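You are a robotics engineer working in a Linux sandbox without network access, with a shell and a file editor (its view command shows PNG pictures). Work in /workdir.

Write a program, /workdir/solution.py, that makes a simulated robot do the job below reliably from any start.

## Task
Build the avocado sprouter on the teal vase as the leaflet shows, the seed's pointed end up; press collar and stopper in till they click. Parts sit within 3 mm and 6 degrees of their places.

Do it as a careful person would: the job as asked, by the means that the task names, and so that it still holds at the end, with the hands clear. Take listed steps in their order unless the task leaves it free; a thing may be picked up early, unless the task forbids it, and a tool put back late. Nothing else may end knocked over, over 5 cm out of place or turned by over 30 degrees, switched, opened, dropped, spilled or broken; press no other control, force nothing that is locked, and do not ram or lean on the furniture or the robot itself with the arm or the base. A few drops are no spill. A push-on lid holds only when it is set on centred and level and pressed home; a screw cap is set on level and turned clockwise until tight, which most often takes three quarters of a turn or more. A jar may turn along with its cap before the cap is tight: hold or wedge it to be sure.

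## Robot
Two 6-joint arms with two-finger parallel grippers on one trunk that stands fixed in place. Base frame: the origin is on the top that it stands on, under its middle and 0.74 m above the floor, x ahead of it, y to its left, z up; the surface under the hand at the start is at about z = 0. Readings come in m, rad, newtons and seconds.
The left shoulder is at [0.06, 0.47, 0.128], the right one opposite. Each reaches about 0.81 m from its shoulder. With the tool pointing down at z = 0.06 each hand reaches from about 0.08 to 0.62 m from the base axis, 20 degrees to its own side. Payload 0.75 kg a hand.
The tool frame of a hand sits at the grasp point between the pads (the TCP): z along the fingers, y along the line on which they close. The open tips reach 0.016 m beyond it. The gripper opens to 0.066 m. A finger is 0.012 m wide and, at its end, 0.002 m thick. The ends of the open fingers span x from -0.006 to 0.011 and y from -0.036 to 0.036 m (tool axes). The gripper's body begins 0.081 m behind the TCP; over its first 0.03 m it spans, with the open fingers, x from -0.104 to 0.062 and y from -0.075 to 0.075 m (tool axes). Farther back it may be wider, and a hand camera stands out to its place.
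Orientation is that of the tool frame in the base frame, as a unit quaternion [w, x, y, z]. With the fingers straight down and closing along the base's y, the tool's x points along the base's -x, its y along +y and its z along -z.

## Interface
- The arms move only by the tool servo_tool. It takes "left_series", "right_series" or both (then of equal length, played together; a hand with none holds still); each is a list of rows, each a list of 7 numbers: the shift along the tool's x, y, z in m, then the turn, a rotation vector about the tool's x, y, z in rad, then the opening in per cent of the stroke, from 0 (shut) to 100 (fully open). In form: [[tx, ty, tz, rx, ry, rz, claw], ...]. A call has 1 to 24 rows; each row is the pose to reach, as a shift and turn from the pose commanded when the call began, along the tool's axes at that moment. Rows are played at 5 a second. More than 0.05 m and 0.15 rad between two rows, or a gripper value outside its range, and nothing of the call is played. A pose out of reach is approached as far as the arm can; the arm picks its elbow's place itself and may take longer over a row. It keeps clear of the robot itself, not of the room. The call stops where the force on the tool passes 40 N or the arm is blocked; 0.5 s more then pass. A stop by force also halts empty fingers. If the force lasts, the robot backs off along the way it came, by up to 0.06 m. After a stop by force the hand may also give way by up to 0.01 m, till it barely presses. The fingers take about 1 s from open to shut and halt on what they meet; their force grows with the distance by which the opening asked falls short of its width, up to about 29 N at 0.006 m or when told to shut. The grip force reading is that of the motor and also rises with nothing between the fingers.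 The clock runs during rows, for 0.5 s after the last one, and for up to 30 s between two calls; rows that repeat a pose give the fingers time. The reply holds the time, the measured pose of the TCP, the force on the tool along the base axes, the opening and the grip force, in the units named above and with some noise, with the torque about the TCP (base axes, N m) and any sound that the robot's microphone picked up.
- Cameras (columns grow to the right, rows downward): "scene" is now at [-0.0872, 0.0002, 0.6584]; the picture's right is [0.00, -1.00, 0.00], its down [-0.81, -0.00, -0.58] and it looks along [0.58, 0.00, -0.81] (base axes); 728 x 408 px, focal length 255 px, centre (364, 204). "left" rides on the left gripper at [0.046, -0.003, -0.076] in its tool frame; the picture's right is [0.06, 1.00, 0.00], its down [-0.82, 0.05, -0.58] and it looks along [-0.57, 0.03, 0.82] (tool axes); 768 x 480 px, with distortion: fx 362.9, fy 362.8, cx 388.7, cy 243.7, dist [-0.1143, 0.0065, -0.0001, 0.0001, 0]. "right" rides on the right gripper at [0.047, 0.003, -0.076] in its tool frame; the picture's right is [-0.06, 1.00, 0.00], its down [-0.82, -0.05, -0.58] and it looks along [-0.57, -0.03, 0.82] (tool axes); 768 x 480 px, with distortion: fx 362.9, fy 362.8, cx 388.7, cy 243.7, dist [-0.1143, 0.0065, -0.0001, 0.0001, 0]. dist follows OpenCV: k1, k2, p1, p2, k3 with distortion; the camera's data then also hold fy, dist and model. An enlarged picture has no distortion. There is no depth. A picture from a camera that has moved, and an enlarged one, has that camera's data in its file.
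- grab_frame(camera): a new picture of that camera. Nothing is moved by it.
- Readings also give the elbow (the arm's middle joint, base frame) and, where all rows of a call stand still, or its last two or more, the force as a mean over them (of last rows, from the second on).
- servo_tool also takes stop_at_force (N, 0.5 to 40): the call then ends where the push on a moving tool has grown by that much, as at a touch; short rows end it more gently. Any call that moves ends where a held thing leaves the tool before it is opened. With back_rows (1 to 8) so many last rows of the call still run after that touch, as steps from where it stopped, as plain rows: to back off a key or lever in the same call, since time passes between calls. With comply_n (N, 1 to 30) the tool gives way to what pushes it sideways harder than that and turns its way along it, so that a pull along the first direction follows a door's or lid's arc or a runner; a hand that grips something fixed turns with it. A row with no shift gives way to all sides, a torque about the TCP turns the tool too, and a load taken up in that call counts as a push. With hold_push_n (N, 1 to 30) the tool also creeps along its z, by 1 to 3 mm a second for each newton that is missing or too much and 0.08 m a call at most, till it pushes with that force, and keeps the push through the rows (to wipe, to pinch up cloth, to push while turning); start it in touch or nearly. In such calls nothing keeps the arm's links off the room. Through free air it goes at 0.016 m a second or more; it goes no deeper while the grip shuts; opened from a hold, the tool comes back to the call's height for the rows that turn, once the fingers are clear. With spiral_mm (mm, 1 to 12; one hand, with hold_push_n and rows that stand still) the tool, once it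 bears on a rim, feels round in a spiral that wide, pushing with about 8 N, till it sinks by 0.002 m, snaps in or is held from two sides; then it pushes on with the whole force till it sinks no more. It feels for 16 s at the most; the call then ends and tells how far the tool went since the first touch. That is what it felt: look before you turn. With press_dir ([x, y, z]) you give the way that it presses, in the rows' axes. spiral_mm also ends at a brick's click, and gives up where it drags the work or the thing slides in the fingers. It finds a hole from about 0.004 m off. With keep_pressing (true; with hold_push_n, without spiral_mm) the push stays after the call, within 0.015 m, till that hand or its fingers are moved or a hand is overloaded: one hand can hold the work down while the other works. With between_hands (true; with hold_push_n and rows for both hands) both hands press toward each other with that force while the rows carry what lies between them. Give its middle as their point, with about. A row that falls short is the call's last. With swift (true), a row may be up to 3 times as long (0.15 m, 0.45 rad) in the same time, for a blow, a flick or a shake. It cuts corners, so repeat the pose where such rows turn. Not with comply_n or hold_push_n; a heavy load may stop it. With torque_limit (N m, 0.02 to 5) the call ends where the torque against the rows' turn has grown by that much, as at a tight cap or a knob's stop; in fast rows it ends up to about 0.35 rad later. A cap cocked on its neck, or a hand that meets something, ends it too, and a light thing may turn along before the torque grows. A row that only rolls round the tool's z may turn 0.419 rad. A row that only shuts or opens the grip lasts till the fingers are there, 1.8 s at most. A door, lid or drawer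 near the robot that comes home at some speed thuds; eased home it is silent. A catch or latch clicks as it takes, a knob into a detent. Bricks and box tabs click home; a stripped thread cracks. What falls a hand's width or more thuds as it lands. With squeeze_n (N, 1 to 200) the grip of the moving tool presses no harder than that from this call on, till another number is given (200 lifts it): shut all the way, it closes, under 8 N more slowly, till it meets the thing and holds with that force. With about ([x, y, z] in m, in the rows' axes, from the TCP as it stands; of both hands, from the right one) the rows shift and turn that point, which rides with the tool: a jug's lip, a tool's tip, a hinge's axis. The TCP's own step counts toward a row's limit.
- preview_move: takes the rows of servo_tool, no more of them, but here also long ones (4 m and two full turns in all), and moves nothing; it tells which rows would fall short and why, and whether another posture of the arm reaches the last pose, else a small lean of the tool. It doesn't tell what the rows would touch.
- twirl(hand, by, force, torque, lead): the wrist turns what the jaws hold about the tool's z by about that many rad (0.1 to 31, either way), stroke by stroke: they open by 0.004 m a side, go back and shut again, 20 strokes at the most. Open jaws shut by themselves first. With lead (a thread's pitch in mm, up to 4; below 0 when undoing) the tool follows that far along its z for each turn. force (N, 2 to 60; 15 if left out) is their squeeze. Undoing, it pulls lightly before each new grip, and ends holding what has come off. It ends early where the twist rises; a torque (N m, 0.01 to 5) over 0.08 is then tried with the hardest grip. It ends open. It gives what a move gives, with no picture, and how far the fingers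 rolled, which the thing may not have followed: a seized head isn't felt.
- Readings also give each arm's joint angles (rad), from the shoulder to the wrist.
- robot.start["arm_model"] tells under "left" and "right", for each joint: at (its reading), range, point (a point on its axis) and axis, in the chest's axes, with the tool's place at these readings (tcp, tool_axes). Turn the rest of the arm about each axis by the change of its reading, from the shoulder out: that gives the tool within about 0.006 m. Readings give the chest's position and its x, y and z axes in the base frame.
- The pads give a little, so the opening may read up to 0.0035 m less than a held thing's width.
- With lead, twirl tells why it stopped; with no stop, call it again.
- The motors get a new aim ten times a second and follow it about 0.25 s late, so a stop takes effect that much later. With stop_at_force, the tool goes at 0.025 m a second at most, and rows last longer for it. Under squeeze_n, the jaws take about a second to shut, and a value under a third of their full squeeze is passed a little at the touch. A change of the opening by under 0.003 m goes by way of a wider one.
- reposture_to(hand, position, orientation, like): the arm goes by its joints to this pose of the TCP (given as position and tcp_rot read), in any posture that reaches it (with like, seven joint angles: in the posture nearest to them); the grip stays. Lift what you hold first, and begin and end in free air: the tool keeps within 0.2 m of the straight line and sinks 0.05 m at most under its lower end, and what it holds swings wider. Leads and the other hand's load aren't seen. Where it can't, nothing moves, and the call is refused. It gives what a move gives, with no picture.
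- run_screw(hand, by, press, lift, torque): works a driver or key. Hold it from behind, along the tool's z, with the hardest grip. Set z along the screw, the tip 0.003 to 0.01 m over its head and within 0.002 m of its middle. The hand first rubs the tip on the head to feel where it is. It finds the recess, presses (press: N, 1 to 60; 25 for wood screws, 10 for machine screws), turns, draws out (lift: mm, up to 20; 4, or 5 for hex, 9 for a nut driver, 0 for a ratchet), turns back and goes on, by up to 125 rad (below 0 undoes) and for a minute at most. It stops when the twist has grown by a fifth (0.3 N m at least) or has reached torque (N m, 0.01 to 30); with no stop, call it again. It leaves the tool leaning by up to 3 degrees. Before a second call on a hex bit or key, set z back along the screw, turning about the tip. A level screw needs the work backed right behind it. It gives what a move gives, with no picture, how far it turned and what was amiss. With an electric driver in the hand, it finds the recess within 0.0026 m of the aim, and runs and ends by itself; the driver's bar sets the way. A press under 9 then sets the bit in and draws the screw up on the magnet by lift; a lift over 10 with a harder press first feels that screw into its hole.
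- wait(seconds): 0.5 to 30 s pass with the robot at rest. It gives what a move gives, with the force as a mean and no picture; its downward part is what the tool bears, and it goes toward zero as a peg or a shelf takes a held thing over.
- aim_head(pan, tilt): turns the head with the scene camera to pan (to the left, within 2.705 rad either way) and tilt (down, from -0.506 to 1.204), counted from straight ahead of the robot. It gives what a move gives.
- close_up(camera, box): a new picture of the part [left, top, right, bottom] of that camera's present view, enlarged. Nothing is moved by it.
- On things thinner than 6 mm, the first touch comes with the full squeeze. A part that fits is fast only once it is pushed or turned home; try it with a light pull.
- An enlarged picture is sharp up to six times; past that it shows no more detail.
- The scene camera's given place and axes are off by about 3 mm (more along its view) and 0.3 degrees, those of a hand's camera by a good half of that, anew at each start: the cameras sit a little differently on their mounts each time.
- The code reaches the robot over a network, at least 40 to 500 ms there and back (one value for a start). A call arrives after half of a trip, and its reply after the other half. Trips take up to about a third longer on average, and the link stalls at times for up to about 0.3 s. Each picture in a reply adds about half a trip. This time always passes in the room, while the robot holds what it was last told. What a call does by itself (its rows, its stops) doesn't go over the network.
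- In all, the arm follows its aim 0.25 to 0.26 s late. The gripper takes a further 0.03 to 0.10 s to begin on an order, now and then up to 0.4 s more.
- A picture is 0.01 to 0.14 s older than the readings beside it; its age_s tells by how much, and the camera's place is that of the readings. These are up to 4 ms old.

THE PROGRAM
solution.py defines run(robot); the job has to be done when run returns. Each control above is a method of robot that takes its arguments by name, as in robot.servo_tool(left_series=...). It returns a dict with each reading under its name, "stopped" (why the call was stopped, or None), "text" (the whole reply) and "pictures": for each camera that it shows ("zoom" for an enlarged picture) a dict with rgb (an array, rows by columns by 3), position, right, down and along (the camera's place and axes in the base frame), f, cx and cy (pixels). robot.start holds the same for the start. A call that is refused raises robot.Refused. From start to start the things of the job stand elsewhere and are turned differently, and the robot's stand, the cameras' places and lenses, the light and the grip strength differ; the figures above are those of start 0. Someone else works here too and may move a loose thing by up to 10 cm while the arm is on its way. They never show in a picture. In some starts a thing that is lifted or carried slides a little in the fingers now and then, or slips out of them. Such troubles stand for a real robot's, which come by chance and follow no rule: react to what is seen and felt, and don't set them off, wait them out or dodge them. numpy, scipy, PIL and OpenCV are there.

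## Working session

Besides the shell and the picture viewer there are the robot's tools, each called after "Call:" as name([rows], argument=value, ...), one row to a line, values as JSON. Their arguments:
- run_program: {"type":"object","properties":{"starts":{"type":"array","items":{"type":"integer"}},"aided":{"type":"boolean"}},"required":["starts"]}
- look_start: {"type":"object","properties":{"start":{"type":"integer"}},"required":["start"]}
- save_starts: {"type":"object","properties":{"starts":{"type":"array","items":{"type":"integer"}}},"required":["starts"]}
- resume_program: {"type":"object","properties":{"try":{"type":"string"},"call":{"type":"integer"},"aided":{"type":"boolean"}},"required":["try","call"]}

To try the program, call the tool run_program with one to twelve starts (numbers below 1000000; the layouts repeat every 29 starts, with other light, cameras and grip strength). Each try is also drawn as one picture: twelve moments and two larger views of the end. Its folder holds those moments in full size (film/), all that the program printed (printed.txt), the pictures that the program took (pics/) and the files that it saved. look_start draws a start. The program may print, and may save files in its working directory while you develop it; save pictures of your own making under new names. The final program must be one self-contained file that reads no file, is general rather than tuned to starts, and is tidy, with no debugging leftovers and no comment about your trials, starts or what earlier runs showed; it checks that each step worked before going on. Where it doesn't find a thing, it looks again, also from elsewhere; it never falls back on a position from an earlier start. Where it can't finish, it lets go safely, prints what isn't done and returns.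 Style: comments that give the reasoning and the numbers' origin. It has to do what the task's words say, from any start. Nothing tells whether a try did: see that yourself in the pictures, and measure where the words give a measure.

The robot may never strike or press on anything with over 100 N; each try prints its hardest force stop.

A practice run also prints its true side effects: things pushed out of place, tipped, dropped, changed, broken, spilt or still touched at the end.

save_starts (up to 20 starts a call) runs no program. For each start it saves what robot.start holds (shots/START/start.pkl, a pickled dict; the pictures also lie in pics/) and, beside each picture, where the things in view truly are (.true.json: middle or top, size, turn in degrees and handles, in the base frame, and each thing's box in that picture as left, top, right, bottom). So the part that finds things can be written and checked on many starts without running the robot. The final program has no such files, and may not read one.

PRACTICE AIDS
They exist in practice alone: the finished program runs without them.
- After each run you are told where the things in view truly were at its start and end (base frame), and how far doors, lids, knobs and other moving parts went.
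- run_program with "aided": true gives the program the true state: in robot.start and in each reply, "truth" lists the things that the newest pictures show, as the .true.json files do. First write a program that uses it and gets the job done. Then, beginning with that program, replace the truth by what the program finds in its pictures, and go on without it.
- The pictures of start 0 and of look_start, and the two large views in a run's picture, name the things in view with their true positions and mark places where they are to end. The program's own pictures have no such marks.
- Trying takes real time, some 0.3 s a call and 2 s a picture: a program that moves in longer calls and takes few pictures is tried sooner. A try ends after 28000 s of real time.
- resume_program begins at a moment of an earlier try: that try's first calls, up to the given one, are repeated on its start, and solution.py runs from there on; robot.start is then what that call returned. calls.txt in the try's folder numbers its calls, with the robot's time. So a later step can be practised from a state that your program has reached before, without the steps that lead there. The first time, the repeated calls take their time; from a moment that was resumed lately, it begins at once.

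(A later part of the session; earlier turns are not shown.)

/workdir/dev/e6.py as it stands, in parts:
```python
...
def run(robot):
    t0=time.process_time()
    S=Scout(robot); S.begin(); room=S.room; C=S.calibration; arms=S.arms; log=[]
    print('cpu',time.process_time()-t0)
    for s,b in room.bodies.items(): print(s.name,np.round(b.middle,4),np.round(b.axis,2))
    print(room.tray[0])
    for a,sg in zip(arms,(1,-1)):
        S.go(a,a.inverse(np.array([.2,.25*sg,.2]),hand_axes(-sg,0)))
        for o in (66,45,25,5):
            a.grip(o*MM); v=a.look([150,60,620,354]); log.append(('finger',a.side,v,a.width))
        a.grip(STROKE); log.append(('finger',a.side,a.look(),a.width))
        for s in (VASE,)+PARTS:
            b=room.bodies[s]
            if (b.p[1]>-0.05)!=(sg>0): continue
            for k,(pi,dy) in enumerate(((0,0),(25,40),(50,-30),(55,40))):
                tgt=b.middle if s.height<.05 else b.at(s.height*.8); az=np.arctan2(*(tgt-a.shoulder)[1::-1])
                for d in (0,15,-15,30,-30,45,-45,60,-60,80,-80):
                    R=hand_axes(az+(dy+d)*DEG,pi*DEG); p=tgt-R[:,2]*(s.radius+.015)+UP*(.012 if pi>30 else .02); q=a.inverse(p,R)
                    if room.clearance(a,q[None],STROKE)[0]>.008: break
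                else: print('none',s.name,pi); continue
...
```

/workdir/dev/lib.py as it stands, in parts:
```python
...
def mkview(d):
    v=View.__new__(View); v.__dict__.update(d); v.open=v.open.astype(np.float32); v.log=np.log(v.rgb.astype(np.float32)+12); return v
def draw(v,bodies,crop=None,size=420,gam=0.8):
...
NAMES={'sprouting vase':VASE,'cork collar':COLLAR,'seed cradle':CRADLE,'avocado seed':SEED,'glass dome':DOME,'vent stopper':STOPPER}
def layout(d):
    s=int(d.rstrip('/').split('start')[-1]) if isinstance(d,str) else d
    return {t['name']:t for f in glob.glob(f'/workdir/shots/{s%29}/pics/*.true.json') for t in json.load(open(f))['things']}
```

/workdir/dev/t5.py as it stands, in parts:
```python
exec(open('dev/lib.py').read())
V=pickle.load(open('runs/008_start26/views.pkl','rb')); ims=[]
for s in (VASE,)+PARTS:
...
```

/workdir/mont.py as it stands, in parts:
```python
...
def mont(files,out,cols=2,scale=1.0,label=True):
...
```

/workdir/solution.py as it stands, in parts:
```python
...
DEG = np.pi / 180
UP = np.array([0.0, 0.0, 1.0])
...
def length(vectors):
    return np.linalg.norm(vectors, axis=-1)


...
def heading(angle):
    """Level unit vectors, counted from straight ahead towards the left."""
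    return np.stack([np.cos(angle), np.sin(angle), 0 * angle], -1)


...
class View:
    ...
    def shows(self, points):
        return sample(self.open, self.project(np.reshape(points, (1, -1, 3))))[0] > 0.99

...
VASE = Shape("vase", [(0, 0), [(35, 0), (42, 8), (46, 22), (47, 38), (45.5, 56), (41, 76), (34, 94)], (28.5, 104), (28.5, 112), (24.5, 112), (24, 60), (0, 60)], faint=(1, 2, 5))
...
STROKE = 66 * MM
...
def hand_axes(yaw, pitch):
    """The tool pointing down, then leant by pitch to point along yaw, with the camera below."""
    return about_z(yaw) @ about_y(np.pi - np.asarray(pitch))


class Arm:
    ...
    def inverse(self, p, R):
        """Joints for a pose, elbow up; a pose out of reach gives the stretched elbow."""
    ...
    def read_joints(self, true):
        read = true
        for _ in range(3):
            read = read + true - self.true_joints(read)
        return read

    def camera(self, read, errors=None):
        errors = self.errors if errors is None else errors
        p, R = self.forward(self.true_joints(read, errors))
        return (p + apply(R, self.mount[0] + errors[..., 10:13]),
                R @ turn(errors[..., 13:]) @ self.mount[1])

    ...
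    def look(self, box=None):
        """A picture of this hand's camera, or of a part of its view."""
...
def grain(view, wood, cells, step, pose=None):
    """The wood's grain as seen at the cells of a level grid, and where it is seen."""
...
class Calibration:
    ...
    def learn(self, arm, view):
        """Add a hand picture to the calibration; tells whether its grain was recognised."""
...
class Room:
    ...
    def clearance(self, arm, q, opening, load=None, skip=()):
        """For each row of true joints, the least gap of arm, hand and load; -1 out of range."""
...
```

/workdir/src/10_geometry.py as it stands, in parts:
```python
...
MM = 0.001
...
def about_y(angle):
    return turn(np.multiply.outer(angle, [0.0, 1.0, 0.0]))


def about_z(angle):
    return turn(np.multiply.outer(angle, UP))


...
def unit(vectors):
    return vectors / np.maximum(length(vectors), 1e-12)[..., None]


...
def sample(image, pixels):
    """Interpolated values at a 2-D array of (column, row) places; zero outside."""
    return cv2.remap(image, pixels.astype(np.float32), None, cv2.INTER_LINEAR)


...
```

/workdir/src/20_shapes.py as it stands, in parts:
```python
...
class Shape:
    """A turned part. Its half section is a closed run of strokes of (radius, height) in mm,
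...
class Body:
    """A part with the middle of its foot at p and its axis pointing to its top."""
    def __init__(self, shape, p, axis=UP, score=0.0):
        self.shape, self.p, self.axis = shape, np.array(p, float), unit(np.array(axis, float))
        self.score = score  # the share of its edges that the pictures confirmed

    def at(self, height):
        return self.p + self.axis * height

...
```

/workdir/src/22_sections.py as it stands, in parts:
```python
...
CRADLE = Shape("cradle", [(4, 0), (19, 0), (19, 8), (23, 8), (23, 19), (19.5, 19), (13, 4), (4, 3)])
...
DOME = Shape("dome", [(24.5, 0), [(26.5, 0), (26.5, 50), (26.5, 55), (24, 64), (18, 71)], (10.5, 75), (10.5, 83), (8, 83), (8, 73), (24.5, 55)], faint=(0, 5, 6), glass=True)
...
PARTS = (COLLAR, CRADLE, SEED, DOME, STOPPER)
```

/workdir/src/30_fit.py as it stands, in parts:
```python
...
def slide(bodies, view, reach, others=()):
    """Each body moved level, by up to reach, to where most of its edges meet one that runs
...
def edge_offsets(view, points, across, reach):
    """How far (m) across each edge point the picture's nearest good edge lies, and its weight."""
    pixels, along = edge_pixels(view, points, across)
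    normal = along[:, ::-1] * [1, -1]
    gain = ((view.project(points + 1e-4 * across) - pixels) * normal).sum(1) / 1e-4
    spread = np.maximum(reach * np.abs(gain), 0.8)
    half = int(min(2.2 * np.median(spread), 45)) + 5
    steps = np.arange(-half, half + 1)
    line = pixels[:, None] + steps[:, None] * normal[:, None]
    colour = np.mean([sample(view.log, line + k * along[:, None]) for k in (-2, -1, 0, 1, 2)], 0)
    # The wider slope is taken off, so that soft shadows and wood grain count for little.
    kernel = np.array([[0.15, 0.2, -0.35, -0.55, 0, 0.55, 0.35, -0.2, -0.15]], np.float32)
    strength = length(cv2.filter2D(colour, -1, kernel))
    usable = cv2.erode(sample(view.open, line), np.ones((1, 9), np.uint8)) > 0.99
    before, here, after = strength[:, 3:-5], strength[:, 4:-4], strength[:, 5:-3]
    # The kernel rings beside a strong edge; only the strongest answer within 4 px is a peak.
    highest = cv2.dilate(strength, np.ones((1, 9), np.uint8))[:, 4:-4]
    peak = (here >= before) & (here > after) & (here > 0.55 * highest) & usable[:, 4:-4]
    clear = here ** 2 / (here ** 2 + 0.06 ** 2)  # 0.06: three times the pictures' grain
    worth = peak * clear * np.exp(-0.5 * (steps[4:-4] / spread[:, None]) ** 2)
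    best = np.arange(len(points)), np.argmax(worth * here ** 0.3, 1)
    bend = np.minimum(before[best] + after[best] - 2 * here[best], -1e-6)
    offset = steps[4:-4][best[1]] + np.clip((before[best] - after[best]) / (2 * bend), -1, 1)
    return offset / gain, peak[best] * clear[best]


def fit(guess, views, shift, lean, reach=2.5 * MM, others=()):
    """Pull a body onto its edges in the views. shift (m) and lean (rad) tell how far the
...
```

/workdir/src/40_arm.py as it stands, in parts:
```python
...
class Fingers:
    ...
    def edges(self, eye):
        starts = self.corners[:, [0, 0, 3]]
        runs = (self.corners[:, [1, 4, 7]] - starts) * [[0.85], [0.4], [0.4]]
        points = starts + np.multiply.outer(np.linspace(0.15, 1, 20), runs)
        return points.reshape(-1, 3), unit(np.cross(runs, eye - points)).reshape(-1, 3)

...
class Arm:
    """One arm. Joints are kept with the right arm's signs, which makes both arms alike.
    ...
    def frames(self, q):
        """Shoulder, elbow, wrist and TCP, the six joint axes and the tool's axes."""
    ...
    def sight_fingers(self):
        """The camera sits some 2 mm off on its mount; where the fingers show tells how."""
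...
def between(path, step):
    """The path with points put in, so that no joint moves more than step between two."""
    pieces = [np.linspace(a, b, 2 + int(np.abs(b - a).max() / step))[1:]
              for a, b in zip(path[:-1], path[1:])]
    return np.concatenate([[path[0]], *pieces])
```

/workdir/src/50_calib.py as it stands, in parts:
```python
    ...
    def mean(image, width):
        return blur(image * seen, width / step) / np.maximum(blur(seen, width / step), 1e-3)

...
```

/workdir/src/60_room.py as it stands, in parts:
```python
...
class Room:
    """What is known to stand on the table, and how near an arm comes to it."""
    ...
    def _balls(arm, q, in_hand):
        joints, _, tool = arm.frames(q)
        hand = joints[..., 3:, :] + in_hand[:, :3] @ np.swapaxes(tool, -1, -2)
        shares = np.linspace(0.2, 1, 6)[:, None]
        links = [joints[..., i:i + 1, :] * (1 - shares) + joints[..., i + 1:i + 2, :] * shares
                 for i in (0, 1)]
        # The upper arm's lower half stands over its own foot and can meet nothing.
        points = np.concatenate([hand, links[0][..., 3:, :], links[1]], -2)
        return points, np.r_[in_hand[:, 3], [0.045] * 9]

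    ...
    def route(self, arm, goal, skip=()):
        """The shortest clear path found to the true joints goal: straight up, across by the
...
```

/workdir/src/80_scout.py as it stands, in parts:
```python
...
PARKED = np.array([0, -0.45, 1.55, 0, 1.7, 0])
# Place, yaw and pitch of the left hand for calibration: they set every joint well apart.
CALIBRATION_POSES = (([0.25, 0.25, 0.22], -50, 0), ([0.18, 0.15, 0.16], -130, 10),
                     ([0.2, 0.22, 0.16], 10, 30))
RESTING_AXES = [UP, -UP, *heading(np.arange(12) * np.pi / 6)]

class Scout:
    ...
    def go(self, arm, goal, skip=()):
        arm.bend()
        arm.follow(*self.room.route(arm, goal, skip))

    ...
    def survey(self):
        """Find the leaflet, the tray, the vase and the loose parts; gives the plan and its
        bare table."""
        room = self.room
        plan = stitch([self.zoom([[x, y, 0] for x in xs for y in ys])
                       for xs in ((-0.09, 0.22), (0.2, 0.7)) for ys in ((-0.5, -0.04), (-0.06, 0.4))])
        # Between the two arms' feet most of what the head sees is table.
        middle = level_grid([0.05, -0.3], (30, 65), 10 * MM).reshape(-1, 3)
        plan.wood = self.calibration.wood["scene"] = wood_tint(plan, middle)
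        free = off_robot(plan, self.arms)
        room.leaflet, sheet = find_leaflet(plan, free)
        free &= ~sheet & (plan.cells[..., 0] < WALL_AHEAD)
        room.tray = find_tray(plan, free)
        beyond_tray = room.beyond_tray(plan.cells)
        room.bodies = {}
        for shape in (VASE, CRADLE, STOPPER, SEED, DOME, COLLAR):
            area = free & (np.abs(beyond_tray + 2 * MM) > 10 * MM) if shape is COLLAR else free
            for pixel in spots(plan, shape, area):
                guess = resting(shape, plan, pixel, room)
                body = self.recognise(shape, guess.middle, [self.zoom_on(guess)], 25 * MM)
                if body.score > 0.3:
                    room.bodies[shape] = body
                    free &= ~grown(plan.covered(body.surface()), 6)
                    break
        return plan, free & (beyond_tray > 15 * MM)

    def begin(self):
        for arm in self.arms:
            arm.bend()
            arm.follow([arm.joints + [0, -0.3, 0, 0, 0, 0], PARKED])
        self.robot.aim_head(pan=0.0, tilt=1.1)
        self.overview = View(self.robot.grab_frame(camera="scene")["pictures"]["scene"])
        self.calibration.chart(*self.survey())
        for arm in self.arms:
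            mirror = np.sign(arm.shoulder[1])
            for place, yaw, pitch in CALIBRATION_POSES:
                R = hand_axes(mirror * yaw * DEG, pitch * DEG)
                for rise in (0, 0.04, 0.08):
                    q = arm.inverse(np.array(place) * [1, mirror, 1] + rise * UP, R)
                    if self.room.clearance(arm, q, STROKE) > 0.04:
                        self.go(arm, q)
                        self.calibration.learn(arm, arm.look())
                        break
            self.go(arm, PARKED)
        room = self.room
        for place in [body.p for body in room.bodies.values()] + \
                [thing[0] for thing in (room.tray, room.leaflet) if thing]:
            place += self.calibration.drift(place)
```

View /tmp/v/a.png

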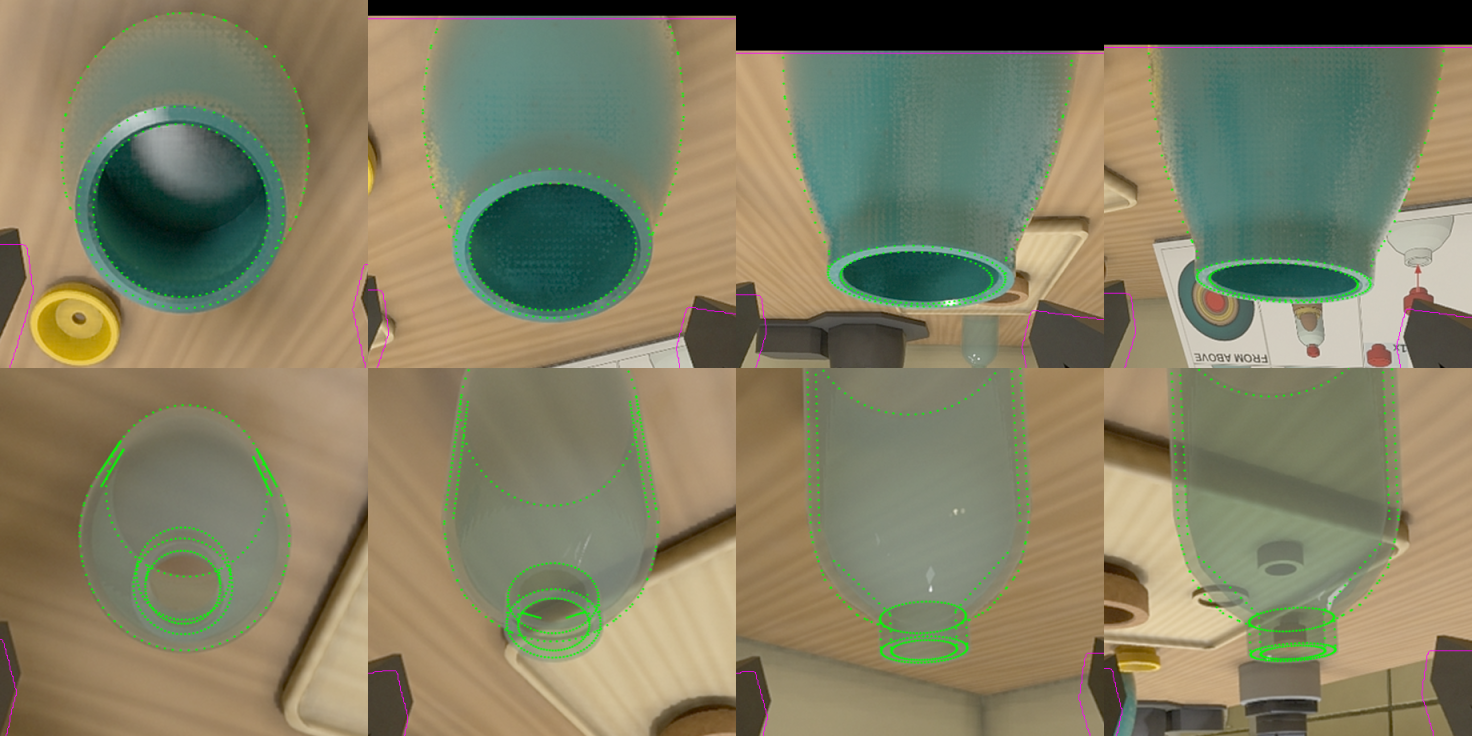

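```bash
cd /workdir && python3 - <<'E'
s=open('src/80_scout.py').read()
a=s.index("# Place, yaw and pitch"); b=s.index("RESTING_AXES =")
s=s[:a]+'''# Reach, height, yaw off the arm's line and pitch for calibration: they set each joint well
# apart and keep the camera looking steeply down at the grain.
CALIBRATION_POSES = ((0.26, 0.14, 0, -25), (0.34, 0.19, -60, -20), (0.44, 0.12, 55, -10),
                     (0.52, 0.10, 0, 12))
'''+s[b:]
a=s.index("            mirror = np.sign"); b=s.index("        room = self.room\n        for place")
s=s[:a]+"            self.calibrate(arm)\n"+s[b:]
s=s.replace('''    def begin(self):''','''    def calibrate(self, arm):
        """Show the hand's camera the grain from several postures."""
        sighted, learnt = arm.sight_fingers(), 0
        view, bare = arm.look(), self.calibration.bare
        bearings = np.sign(arm.shoulder[1]) * np.arange(-85, 11, 5) * DEG
        for reach, height, yaw, pitch in CALIBRATION_POSES:
            postures = arm.inverse(arm.shoulder * [1, 1, 0] + heading(bearings) * reach + height * UP,
                                   hand_axes(bearings + yaw * DEG, pitch * DEG))
            postures = postures[self.room.clearance(arm, postures, STROKE) > 0.04]
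            wood = []
            for view.p, view.R in zip(*arm.camera(arm.read_joints(postures))):
                wood.append(np.sum(view.shows(bare) & (length(bare - view.p) < 1.4 * view.p[2])))
            if wood:
                # The first bearings lead over the middle of the table, where the work is.
                self.go(arm, postures[np.argmax(np.array(wood) >= 0.7 * max(wood))])
                sighted = sighted or arm.sight_fingers()
                learnt += self.calibration.learn(arm, arm.look())
        self.go(arm, PARKED)
        return learnt >= 2

    def begin(self):''')
open('src/80_scout.py','w').write(s)
s=open('dev/e6.py').read()
a=s.index("        S.go(a,a.inverse(np.array([.2,"); b=s.index("        for s in (VASE,)")
s=s[:a]+s[b:]
open('dev/e6.py','w').write(s)
E
sed -i 's/self.score = score  #/self.score = float(score)  #/' src/20_shapes.py; cat src/*.py dev/e6.py > solution.py
```

```text
(no output)
```

Call:
run_program(starts=[37], aided=true)

```text
start 37: the program ran to its end; ended at 245 s after 108 calls; force stops 0; side effects: none; picture: runs/011_start37/film.png
truly, at the start (base frame, m): sprouting vase middle [0.307, 0.086, 0.056], turned 20.0 degrees; seed cradle middle [0.174, -0.227, 0.01], turned 148.0 degrees; avocado seed middle [0.309, -0.307, 0.022], turned 51.0 degrees; glass dome middle [0.291, -0.241, 0.047], turned 90.0 degrees; cork collar middle [0.361, -0.154, 0.016], turned 130.0 degrees; vent stopper middle [0.172, -0.128, 0.012], turned 29.0 degrees; sprouter parts tray middle [0.322, -0.17, 0.007], turned -90.0 degrees; sprouter leaflet middle [0.582, -0.107, 0.133], turned -97.0 degrees
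truly, at the end (base frame, m): sprouting vase middle [0.307, 0.086, 0.056], turned 20.0 degrees; seed cradle middle [0.094, -0.186, 0.01], turned 150.0 degrees; avocado seed middle [0.309, -0.307, 0.022], turned 51.0 degrees; glass dome middle [0.291, -0.241, 0.047], turned 90.0 degrees; cork collar middle [0.361, -0.154, 0.016], turned 130.0 degrees; vent stopper middle [0.172, -0.128, 0.012], turned 29.0 degrees
 [-0.03  0.02  1.  ]
stopper [ 0.171  -0.1284  0.0113] [ 0.01 -0.    1.  ]
seed [ 0.3082 -0.3059  0.0221] [ 0.01 -0.01  1.  ]
dome [ 0.2894 -0.2395  0.0464] [-0.01 -0.01  1.  ]
collar [ 0.3606 -0.1535  0.016 ] [-0.03 -0.    1.  ]
[ 0.3254273  -0.17494964  0.        ]
vase 0 [ 0.9  3.3 -1.8]
learn left 0.96 30 moved [ 0.1 -0.6 -0.3] [-0.05  0.04  0.01] rms 0.22
vase 25 [ 0.8 -2.  -4.3]
learn left 0.96 20 moved [ 0.5 -1.2  1. ] [-0.09 -0.1   0.04] rms 0.22
vase 50 [-0.7 -0.7  1.8]
vase 55 [ 1.9  0.9 -0. ]
collar 0 [ 2.3 -1.6  0.3]
learn right 0.93 12 moved [ 0.1  0.1 -0.2] [-0.03 -0.01 -0.  ] rms 0.24
collar 25 [ 0.9  2.6 -3. ]
learn right 0.86 12 moved [-0.1  0.1  0.1] [0.05 0.04 0.02] rms 0.24
collar 50 [ 2.9 -1.3  3. ]
collar 55 [-1.   1.8 -0.7]
cradle 0 [1.5 0.6 1.1]
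learn right 0.78 19 moved [ 0.   0.2 -0. ] [ 0.01 -0.01 -0.01] rms 0.24
cradle 25 [-0.6  1.8 -0.6]
learn right 0.9 23 moved [0.4 0.6 0.2] [0.08 0.02 0.08] rms 0.27
STOP stopped in row 5 (right hand): the arm was blocked (upper arm on something outside); the commanded pose is now the measured one []
the right arm was stopped: stopped in row 5 (right hand): the arm was blocked (upper arm on something outside); the commanded pose is now the measured one
cradle 55 [-1.4  1.2  0.1]
seed 0 [-2.3 -3.3 -1. ]
learn right 0.88 15 moved [ 0.1  0.1 -0. ] [-0.01  0.    0.  ] rms 0.27
seed 25 [-0.2  2.2  0.7]
learn right 0.91 11 moved [ 0.1 -0.  -0. ] [-0.03 -0.02  0.  ] rms 0.27
seed 50 [0.2 0.1 0.5]
seed 55 [-0.3  0.7  0.4]
dome 0 [ 1.5 -4.8 -1.2]
learn right 0.72 18 moved [-0.1 -0.   0.1] [ 0.04 -0.01 -0.01] rms 0.61
dome 25 [-1.2  1.9  0.8]
learn right 0.86 18 moved [ 0. -0. -0.] [ 0.   -0.01  0.02] rms 0.6
STOP stopped in row 18 (right hand): the arm was blocked (upper arm on something outside); the commanded pose is now the measured one []
the right arm was stopped: stopped in row 18 (right hand): the arm was blocked (upper arm on something outside); the commanded pose is now the measured one
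dome 55 [-1.5  2.  -0.3]
stopper 0 [ 3.  -3.9 -0.8]
learn right 0.88 23 moved [-0.  -0.1 -0. ] [-0.01  0.   -0.01] rms 0.59
stopper 25 [-2.   1.5  1.1]
learn right 0.91 23 moved [ 0.1  0.2 -0. ] [ 0.01 -0.    0.03] rms 0.58
stopper 50 [ 3.3 -0.2 -0.2]
stopper 55 [-2.5  1.5 -0.4]
[-1.47 -1.34  1.02 -0.22  0.29  1.26]
[ 0.35 -0.21  0.28 -0.89  0.16  0.21  0.15 -0.2  -0.34  0.07  0.07 -0.85
  0.79  0.13 -0.54  0.3 ]
[ 0.12 -0.02  0.04 -0.23 -0.05 -0.38 -0.01  0.03  0.17 -0.04  0.55 -0.24
  1.77  0.08 -0.93  0.07]
```

```bash
cd /workdir && head -32 runs/011_start37/printed.txt | cut -c1-110; cat > dev/r1.py <<'E'
exec(open('/workdir/dev/lib.py').read())
class Rb: pass
rb=Rb(); rb.start=pickle.load(open('shots/8/start.pkl','rb'))
arms=[Arm(rb,'left'),Arm(rb,'right')]; a=arms[1]; arms[0].read=PARKED; room=Room(arms)
T=layout(37)
for n,s in NAMES.items(): room.bodies[s]=Body(s,np.array(T[n]['centre'])-UP*s.height/2)
room.tray=(np.array([.322,-.17,0]),np.eye(3))
for s in (CRADLE,DOME):
    b=room.bodies[s]; qs=[]
    for pi,dy in ((25,40),(50,-30)):
        tgt=b.middle if s.height<.05 else b.at(s.height*.8); az=np.arctan2(*(tgt-a.shoulder)[1::-1])
        for d in (0,15,-15,30,-30,45,-45,60,-60,80,-80):
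            R=hand_axes(az+(dy+d)*DEG,pi*DEG); p=tgt-R[:,2]*(s.radius+.015)+UP*(.012 if pi>30 else .02); q=a.inverse(p,R)
            if room.clearance(a,q[None],STROKE)[0]>.008: break
        qs.append(q)
    a.read=qs[0]; path=between(room.route(a,qs[1])[0],.03); print(qs)
    corner=a.shoulder+(about_z(path[:,0])@about_y(path[:,1]))[...,2]*.3
    print(corner.min(0),path[:,1].min(),a.frames(path)[0][:,1].min(0))
E
python3 dev/r1.py
```

```text
tray 0.068
  spot vase 0.63
    vase [0.73]
  spot cradle 0.74
    cradle [0.65, 0.48, 0.42, 0.35, 0.33]
  spot stopper 0.72
    stopper [0.93, 0.2, 0.39, 0.44, 0.37]
  spot seed 0.8
    seed [0.75, 0.63, 0.6, 0.77, 0.3]
  spot dome 0.88
    dome [0.52, 0.3, 0.37, 0.25, 0.32]
  spot collar 0.4
    collar [0.6, 0.38, 0.25, 0.23, 0.23]
fingers left [-1.6 -1.   2.5] 0.9815688729286194
learn left 0.96 32 moved [ 4.8  7.3 -0.5] [0.38 3.79 1.41] rms 0.13
learn left 0.94 37 moved [-4.6 -1.5 -0.2] [-0.29  0.24  0.17] rms 0.17
learn left 0.92 34 moved [-3.3 -0.4 -0.2] [-0.02  0.15  0.  ] rms 0.2
learn left 0.89 28 moved [-1.3 -1.1  0.2] [-0.11  0.07  0.08] rms 0.23
fingers right [ 0.5 -0.5  0.8] 0.9942859411239624
learn right 0.92 28 moved [-1.3 -0.7 -1.9] [ 0.21 -0.26  1.96] rms 0.22
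learn right 0.94 33 moved [ 1.7 -0.5 -0.1] [-0.05 -0.19  0.18] rms 0.22
learn right 0.94 32 moved [ 1.2 -0.2  0.7] [ 0.12 -0.08  0.03] rms 0.22
learn right 0.95 36 moved [0.  0.4 0.2] [0.08 0.   0.05] rms 0.21
cpu 18.727447555999998
vase [0.3012 0.0852 0.0561] [ 0.02 -0.    1.  ]
cradle [ 0.1742 -0.2271  0.0095] [-0.03  0.02  1.  ]
stopper [ 0.171  -0.1284  0.0113] [ 0.01 -0.    1.  ]
seed [ 0.3082 -0.3059  0.0221] [ 0.01 -0.01  1.  ]
dome [ 0.2894 -0.2395  0.0464] [-0.01 -0.01  1.  ]
collar [ 0.3606 -0.1535  0.016 ] [-0.03 -0.    1.  ]
[ 0.3254273  -0.17494964  0.        ]
vase 0 [ 0.9  3.3 -1.8]
[array([ 0.81, -0.3 ,  2.55,  0.56,  0.74, -1.41]), array([ 1.82, -0.22,  2.84, -1.44,  0.81,  2.43])]
[-0.04 -0.59  0.39] -0.5052242649898109 [-0.   -0.54  0.42]
[array([ 0.52, -0.26,  2.25,  0.44,  0.94, -1.19]), array([ 1.29, -0.33,  2.6 , -1.22,  0.78,  1.92])]
[-0.02 -0.61  0.39] -0.49192368084772037 [ 0.02 -0.56  0.42]
```

View /workdir/runs/011_start37/film.png

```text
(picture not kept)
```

```bash
cd /workdir && python3 - <<'E'
s=open('src/60_room.py').read()
s=s.replace('''        points = np.concatenate([hand, links[0][..., 3:, :], links[1]], -2)
        return points, np.r_[in_hand[:, 3], [0.045] * 9]''','''        # Its top is crooked, and the crook stands out behind the elbow.
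        crook = arm.shoulder + (about_z(q[..., :1]) @ about_y(q[..., 1:2]))[..., 2] * arm.links[0]
        points = np.concatenate([hand, links[0][..., 3:, :], links[1], crook], -2)
        return points, np.r_[in_hand[:, 3], [0.045] * 9, 0.055]''')
open('src/60_room.py','w').write(s)
E
cat > dev/g2.py <<'E'
exec(open('/workdir/dev/lib.py').read())
SH={s.name:s for s in (VASE,)+PARTS}
ims=[]
for f in sys.argv[1].split(','):
  for n,c,d,x in pickle.load(open(glob.glob(f'runs/{f}_*/views.pkl')[0],'rb')):
    if n in sys.argv[2:]:
        v=mkview(d); s=SH[n]; x=x.copy(); x[2]=0.005*(x[2]>0.003)
        b=slide([Body(s,x)],v,6*MM)[0]
        c=(b.middle,s.radius*1.3) if s.height<.05 else (b.at(s.height*.85),s.radius*1.1)
        if n=='seed': c=(b.middle,.027)
        im=draw(v,[],c,size=370,gam=1).astype(np.float32); lo,hi=np.percentile(im[60:-60,60:-60],[1,99],axis=(0,1))
        ims.append(np.uint8(np.clip((im-lo)/(hi-lo)*220+20,0,255))[::-1,::-1])
mont(ims,'/tmp/v/a.png',4)
E
python3 dev/g2.py 010,011 dome; cp /tmp/v/a.png /tmp/v/b.png; python3 dev/g2.py 010 collar cradle stopper
```

```text
(no output)
```

View /tmp/v/b.png

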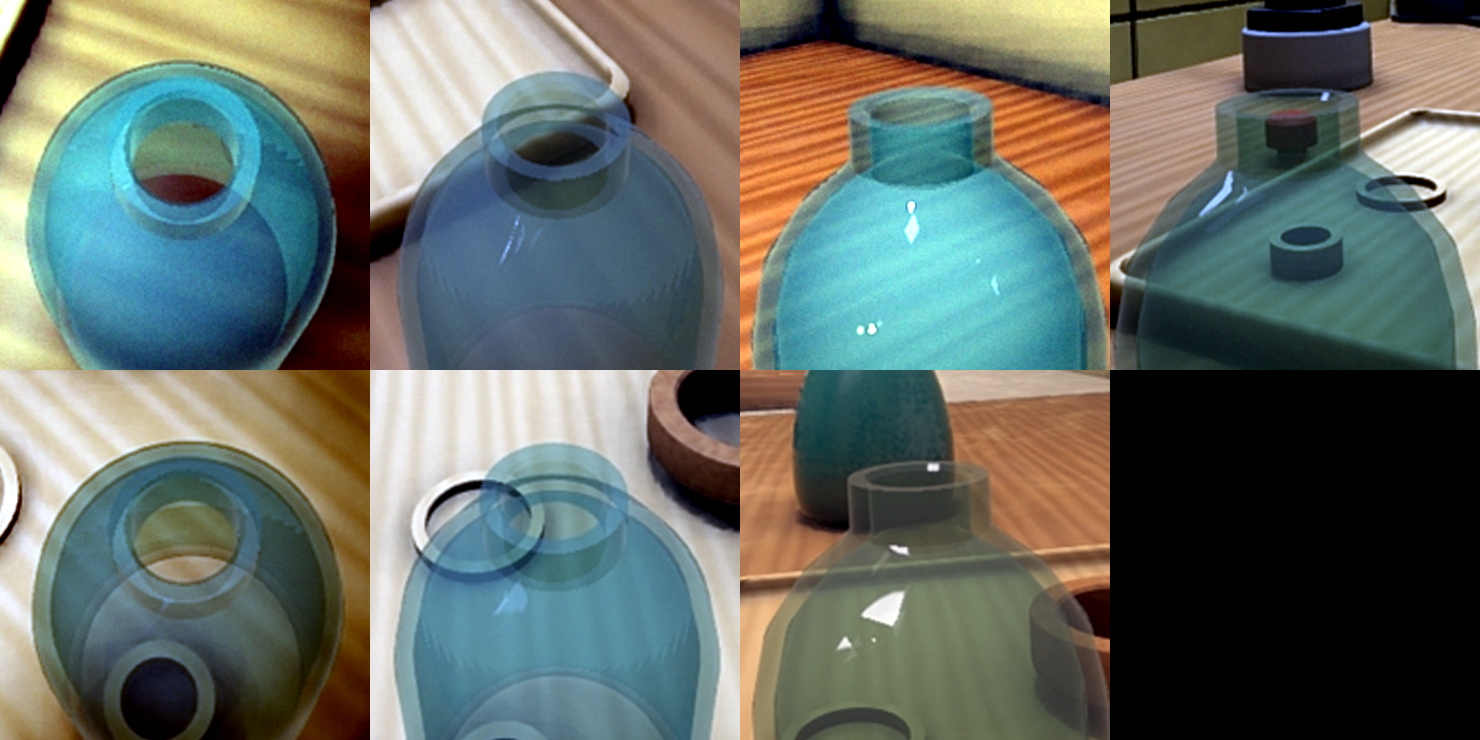

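View /tmp/v/a.png

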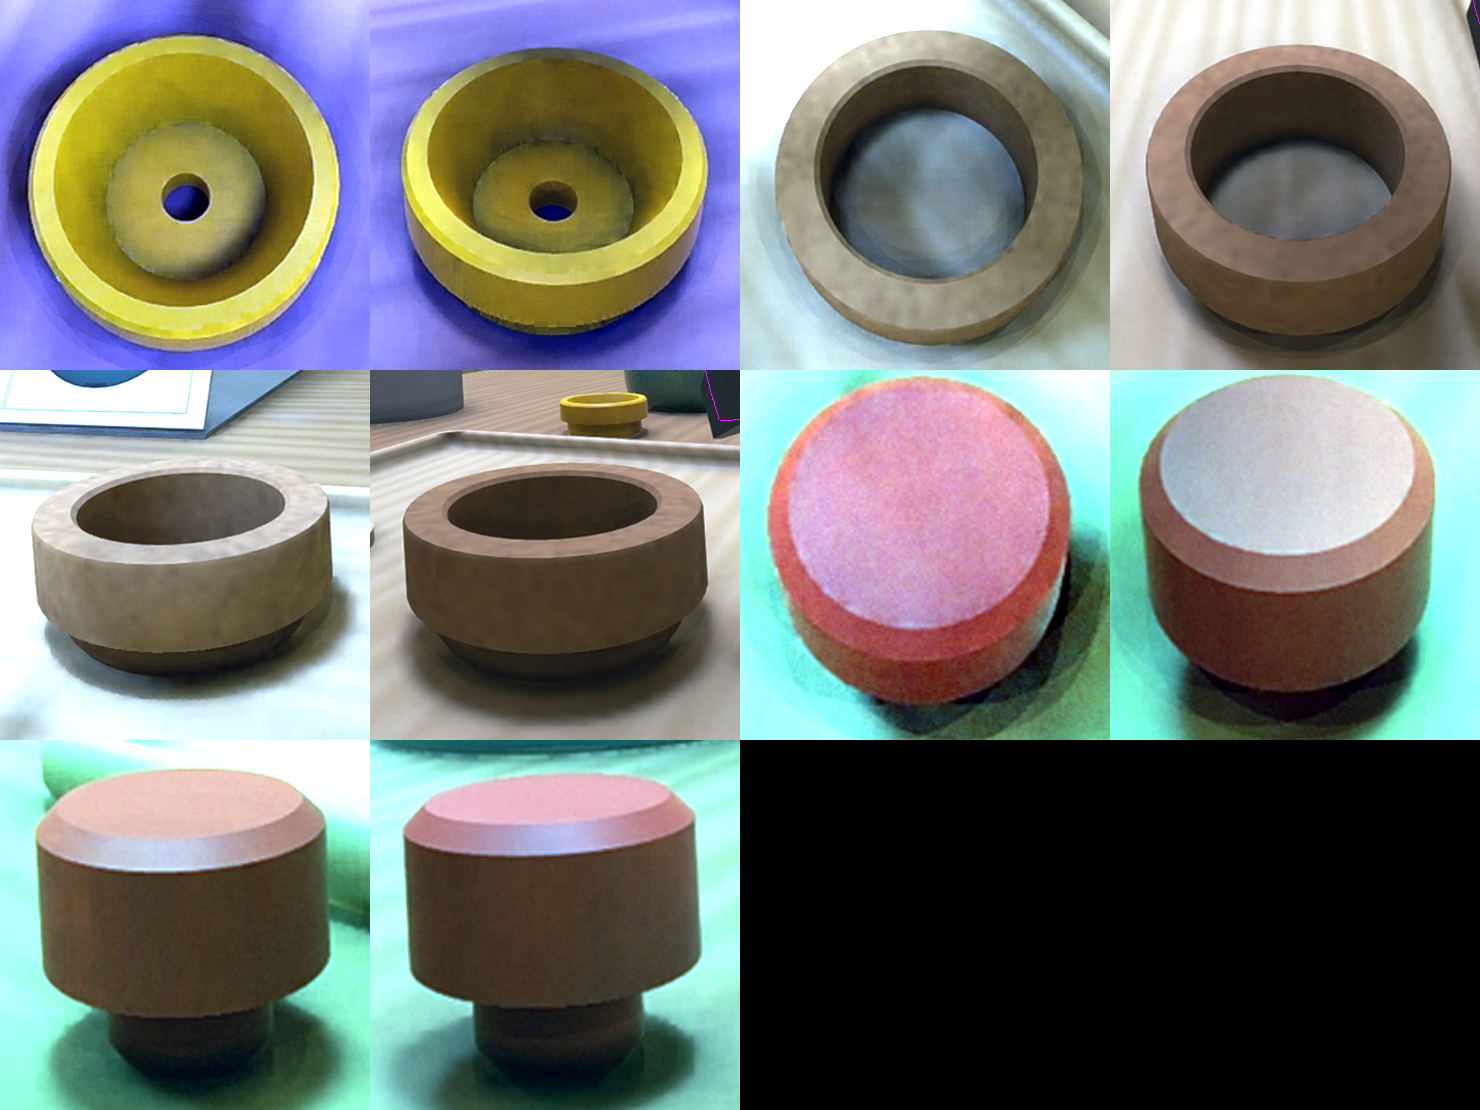

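```bash
cd /workdir && python3 - <<'E'
s=open('src/30_fit.py').read()
s=s.replace('''    colour = np.mean([sample(view.log, line + k * along[:, None]) for k in (-2, -1, 0, 1, 2)], 0)
''','''    run = int(np.clip(np.median(np.abs(gain)) * MM, 2, 4))  # about a millimetre either way
    colour = np.mean([sample(view.log, line + k * along[:, None]) for k in range(-run, run + 1)], 0)
''')
s=s.replace('''    clear = here ** 2 / (here ** 2 + 0.06 ** 2)  # 0.06: three times the pictures' grain
''','''    noise = np.percentile(here, 30) + 0.002
    clear = here ** 4 / (here ** 4 + (3.5 * noise) ** 4)
''')
open('src/30_fit.py','w').write(s)
E
cat > dev/g3.py <<'E'
exec(open('/workdir/dev/lib.py').read())
# (r, z, new stroke?, free r, free z)
G=dict(
vase=dict(p=[(0,0,1,0,0),(37,0,1,1,0),(43,10,0,1,0),(46,22,0,1,0),(47,38,0,0,0),(45.5,56,0,1,0),(41,76,0,1,0),(35,94,0,1,0),(30,104,0,1,1),(30,112,1,1,0),(25,112,1,1,0),(25,104,1,0,0),(0,104,1,0,0)],faint=(1,4)),
collar=dict(p=[(19,0,1,1,0),(22,0,1,1,0),(24.3,2.5,1,1,1),(24.3,7,1,0,0),(28.5,7,1,0,1),(28.5,22,1,0,0),(20,22,1,1,0),(19,21,1,1,1)],faint=(2,3)),
cradle=dict(p=[(4,0,1,1,0),(17,0,1,1,0),(18.5,1.5,1,1,0),(18.5,8,1,0,0),(23,8,1,1,1),(23,18,1,0,1),(22,19,1,1,0),(19.3,19,1,1,0),(13,4,1,1,1),(4,3,1,1,1)],faint=(2,3)),
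seed=dict(p=[(0,0,1,0,0),(5,0.2,0,1,0),(9,2.5,0,1,0),(13,7,0,1,0),(15.7,13,0,1,0),(16.5,19,0,0,0),(15.7,26,0,1,0),(13,33,0,1,0),(9,39,0,1,0),(5,42.7,0,0,1),(2,43.8,0,0,1),(0,44,1,0,0)]),
dome=dict(p=[(24,0,1,1,0),(26.5,0,1,0,0),(26.5,52,0,0,0),(26.3,55,0,1,0),(23.5,63,0,1,0),(18,70,0,1,0),(10.5,75,1,1,1),(10.5,83,1,1,0),(7.5,83,1,1,0),(7.5,73,1,1,1),(16,68,0,1,0),(21,62,0,1,0),(23.8,54,0,1,0),(24,51,0,1,0)],faint=(2,),glass=True),
stopper=dict(p=[(0,0,1,0,0),(5.3,0,1,1,0),(7.3,2,1,1,0),(7.3,9,1,0,0),(13,8.5,1,0,1),(13,21,1,0,1),(11,23,1,1,0),(0,23,1,0,0)],faint=(2,3)))
def mk(n,P):
    st=[]
    for (r,z),q in zip(P,G[n]['p']):
        if q[2]: st.append([])
        st[-1].append((r,z))
    return Shape(n,st,G[n].get('faint',()),G[n].get('glass',False))
L=[e for f in('010','011') for e in pickle.load(open(glob.glob(f'runs/{f}_*/views.pkl')[0],'rb')) if not(f=='011' and e[0]=='cradle')]
L+=[e for e in pickle.load(open('runs/008_start26/views.pkl','rb')) if e[0]=='cradle' and e[1]!='scene']
ims=[]
for n in sys.argv[1:]:
    A=np.array(G[n]['p'],float); P=A[:,:2].copy(); free=A[:,3:].ravel(); s=mk(n,P); V=[];B=[]
    for m,c,d,x in L:
        if m==n:
            v=mkview(d); x=x.copy(); x[2]=0.005*(x[2]>0.003); b=fit(slide([Body(s,x)],v,12*MM)[0],[v],np.array([3,3,2])*MM,0)
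            if b.score>.3: V.append(v); B.append(b)
    Z=[0.005*(b.p[2]>.003) for b in B]
    for win in np.geomspace(1.0,.2,12)*MM:
        rows=[];ms=[];ws=[]
        for k,(v,b) in enumerate(zip(V,B)):
            b.shape=s; X,N=b.edges(v); m,w=edge_offsets(v,X,N,win); l=X-b.p; rz=np.c_[length(l[:,:2]),l[:,2]]/MM
            nn=np.c_[(unit(l[:,:2])*N[:,:2]).sum(1),N[:,2]]
            D=np.roll(P,-1,0)-P; t=np.clip(((rz[:,None]-P)*D).sum(2)/(D*D).sum(1),0,1); i=np.argmin(length(rz[:,None]-P-t[...,None]*D),1); a=np.arange(len(i)); t=t[a,i]
            J=np.zeros((len(i),len(P),2)); J[a,i]+=nn*(1-t)[:,None]; J[a,(i+1)%len(P)]+=nn*t[:,None]
            K=np.zeros((len(i),len(V),3)); K[:,k]=N
            rows.append(np.c_[J.reshape(len(i),-1)*free,K.reshape(len(i),-1)]); ms.append(m/MM); ws.append(w/(1+(2*m/win)**2))
        J,m,w=map(np.concatenate,(rows,ms,ws))
        st=np.linalg.solve((J.T*w)@J+np.eye(J.shape[1])*1,(J.T*w)@m); P+=st[:P.size].reshape(-1,2)
        if n in('collar','cradle','stopper'): P[3]=P[2,0],P[4,1]
        s=mk(n,P)
        for b,d in zip(B,st[P.size:].reshape(-1,3)): b.p+=d*MM
    print(n,[tuple(p) for p in np.round(P,1).tolist()])
    for v,b in zip(V,B):
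        f=fit(b,[v],2*MM,0,reach=1*MM); print('   ',b.p/MM,round(f.score,2),end='')
        c=(b.middle,s.radius*1.4) if s.height<.05 else (b.at(s.height*.7),s.height*.55)
        if n=='seed': c=(b.middle,.027)
        ims.append(draw(v,[b],c,size=370,gam=.6))
    print()
mont(ims[1::3],'/tmp/v/a.png',4)
E
python3 dev/g3.py vase collar cradle seed dome stopper
```

```text
vase [(0.0, 0.0), (37.0, 0.0), (43.0, 10.0), (47.9, 22.0), (47.0, 38.0), (45.9, 56.0), (40.6, 76.0), (34.2, 94.0), (29.7, 103.9), (29.6, 112.0), (24.6, 112.0), (25.0, 104.0), (0.0, 104.0)]
    [207.86  75.85  -0.42] 0.44    [207.21  77.27  -0.4 ] 0.44    [207.34  77.6   -0.72] 0.3    [304.68  85.3   -0.41] 0.4    [303.5   86.37  -0.85] 0.46    [303.26  86.71  -0.68] 0.34    [304.11  86.2   -0.65] 0.35
collar [(20.7, 0.0), (21.9, 0.0), (24.8, 2.0), (24.8, 8.4), (28.5, 8.4), (28.5, 22.0), (20.3, 22.0), (20.3, 21.3)]
    [ 256.39 -222.67    6.37] 0.49    [ 256.55 -224.04    6.56] 0.45    [ 255.79 -222.83    5.58] 0.53    [ 255.73 -224.41    5.61] 0.52    [ 359.49 -153.9     6.2 ] 0.47    [ 359.64 -155.46    6.21] 0.46    [ 358.3  -153.46    5.41] 0.49    [ 360.32 -155.44    5.39] 0.57
cradle [(4.1, 0.0), (17.0, 0.0), (18.5, 1.5), (18.5, 9.1), (23.0, 9.1), (23.0, 18.0), (22.7, 19.0), (19.2, 19.0), (12.7, 6.4), (3.8, 6.3)]
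    [186.12 -32.23   2.92] 0.38    [184.71 -31.67   2.22] 0.36    [351.52  34.12   2.42] 0.37    [349.94  34.99   1.73] 0.34
seed [(0.0, 0.0), (4.8, 0.2), (10.4, 2.5), (14.3, 7.0), (16.0, 13.0), (16.5, 19.0), (15.6, 26.0), (13.2, 33.0), (9.2, 39.0), (5.0, 42.4), (2.0, 43.7), (0.0, 44.0)]
    [ 415.02 -294.34    3.08] 0.43    [ 414.44 -296.35    2.98] 0.51    [ 412.9  -293.55    0.9 ] 0.62    [ 413.26 -296.54    1.05] 0.65    [ 307.11 -307.79    4.  ] 0.49    [ 307.15 -309.54    3.25] 0.66    [ 305.48 -310.17    1.23] 0.6    [ 306.52 -310.23    0.98] 0.6
dome [(24.3, 0.0), (26.5, 0.0), (26.5, 52.0), (25.9, 55.0), (23.4, 63.0), (17.5, 70.0), (10.8, 74.1), (10.8, 83.0), (8.0, 83.0), (7.6, 73.4), (15.7, 68.0), (20.7, 62.0), (22.9, 54.0), (23.4, 51.0)]
    [ 242.86 -400.44    3.07] 0.33    [ 241.96 -403.06    3.54] 0.38    [ 243.67 -403.57    1.51] 0.41    [ 288.76 -241.83    9.62] 0.38    [ 289.54 -244.25    8.08] 0.4    [ 289.01 -245.07    5.77] 0.45
stopper [(0.0, 0.0), (6.2, 0.0), (7.6, 2.0), (7.6, 8.9), (13.0, 8.9), (13.0, 20.9), (11.0, 23.0), (0.0, 23.0)]
    [ 101.34 -179.98    0.03] 0.39    [ 100.93 -180.31    0.3 ] 0.59    [ 102.73 -179.2     0.33] 0.6    [  99.36 -180.26    0.52] 0.58    [ 170.58 -128.97   -0.46] 0.44    [ 170.48 -128.97   -0.21] 0.59    [ 171.24 -129.32   -0.42] 0.61    [ 169.78 -129.18    0.28] 0.57
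```

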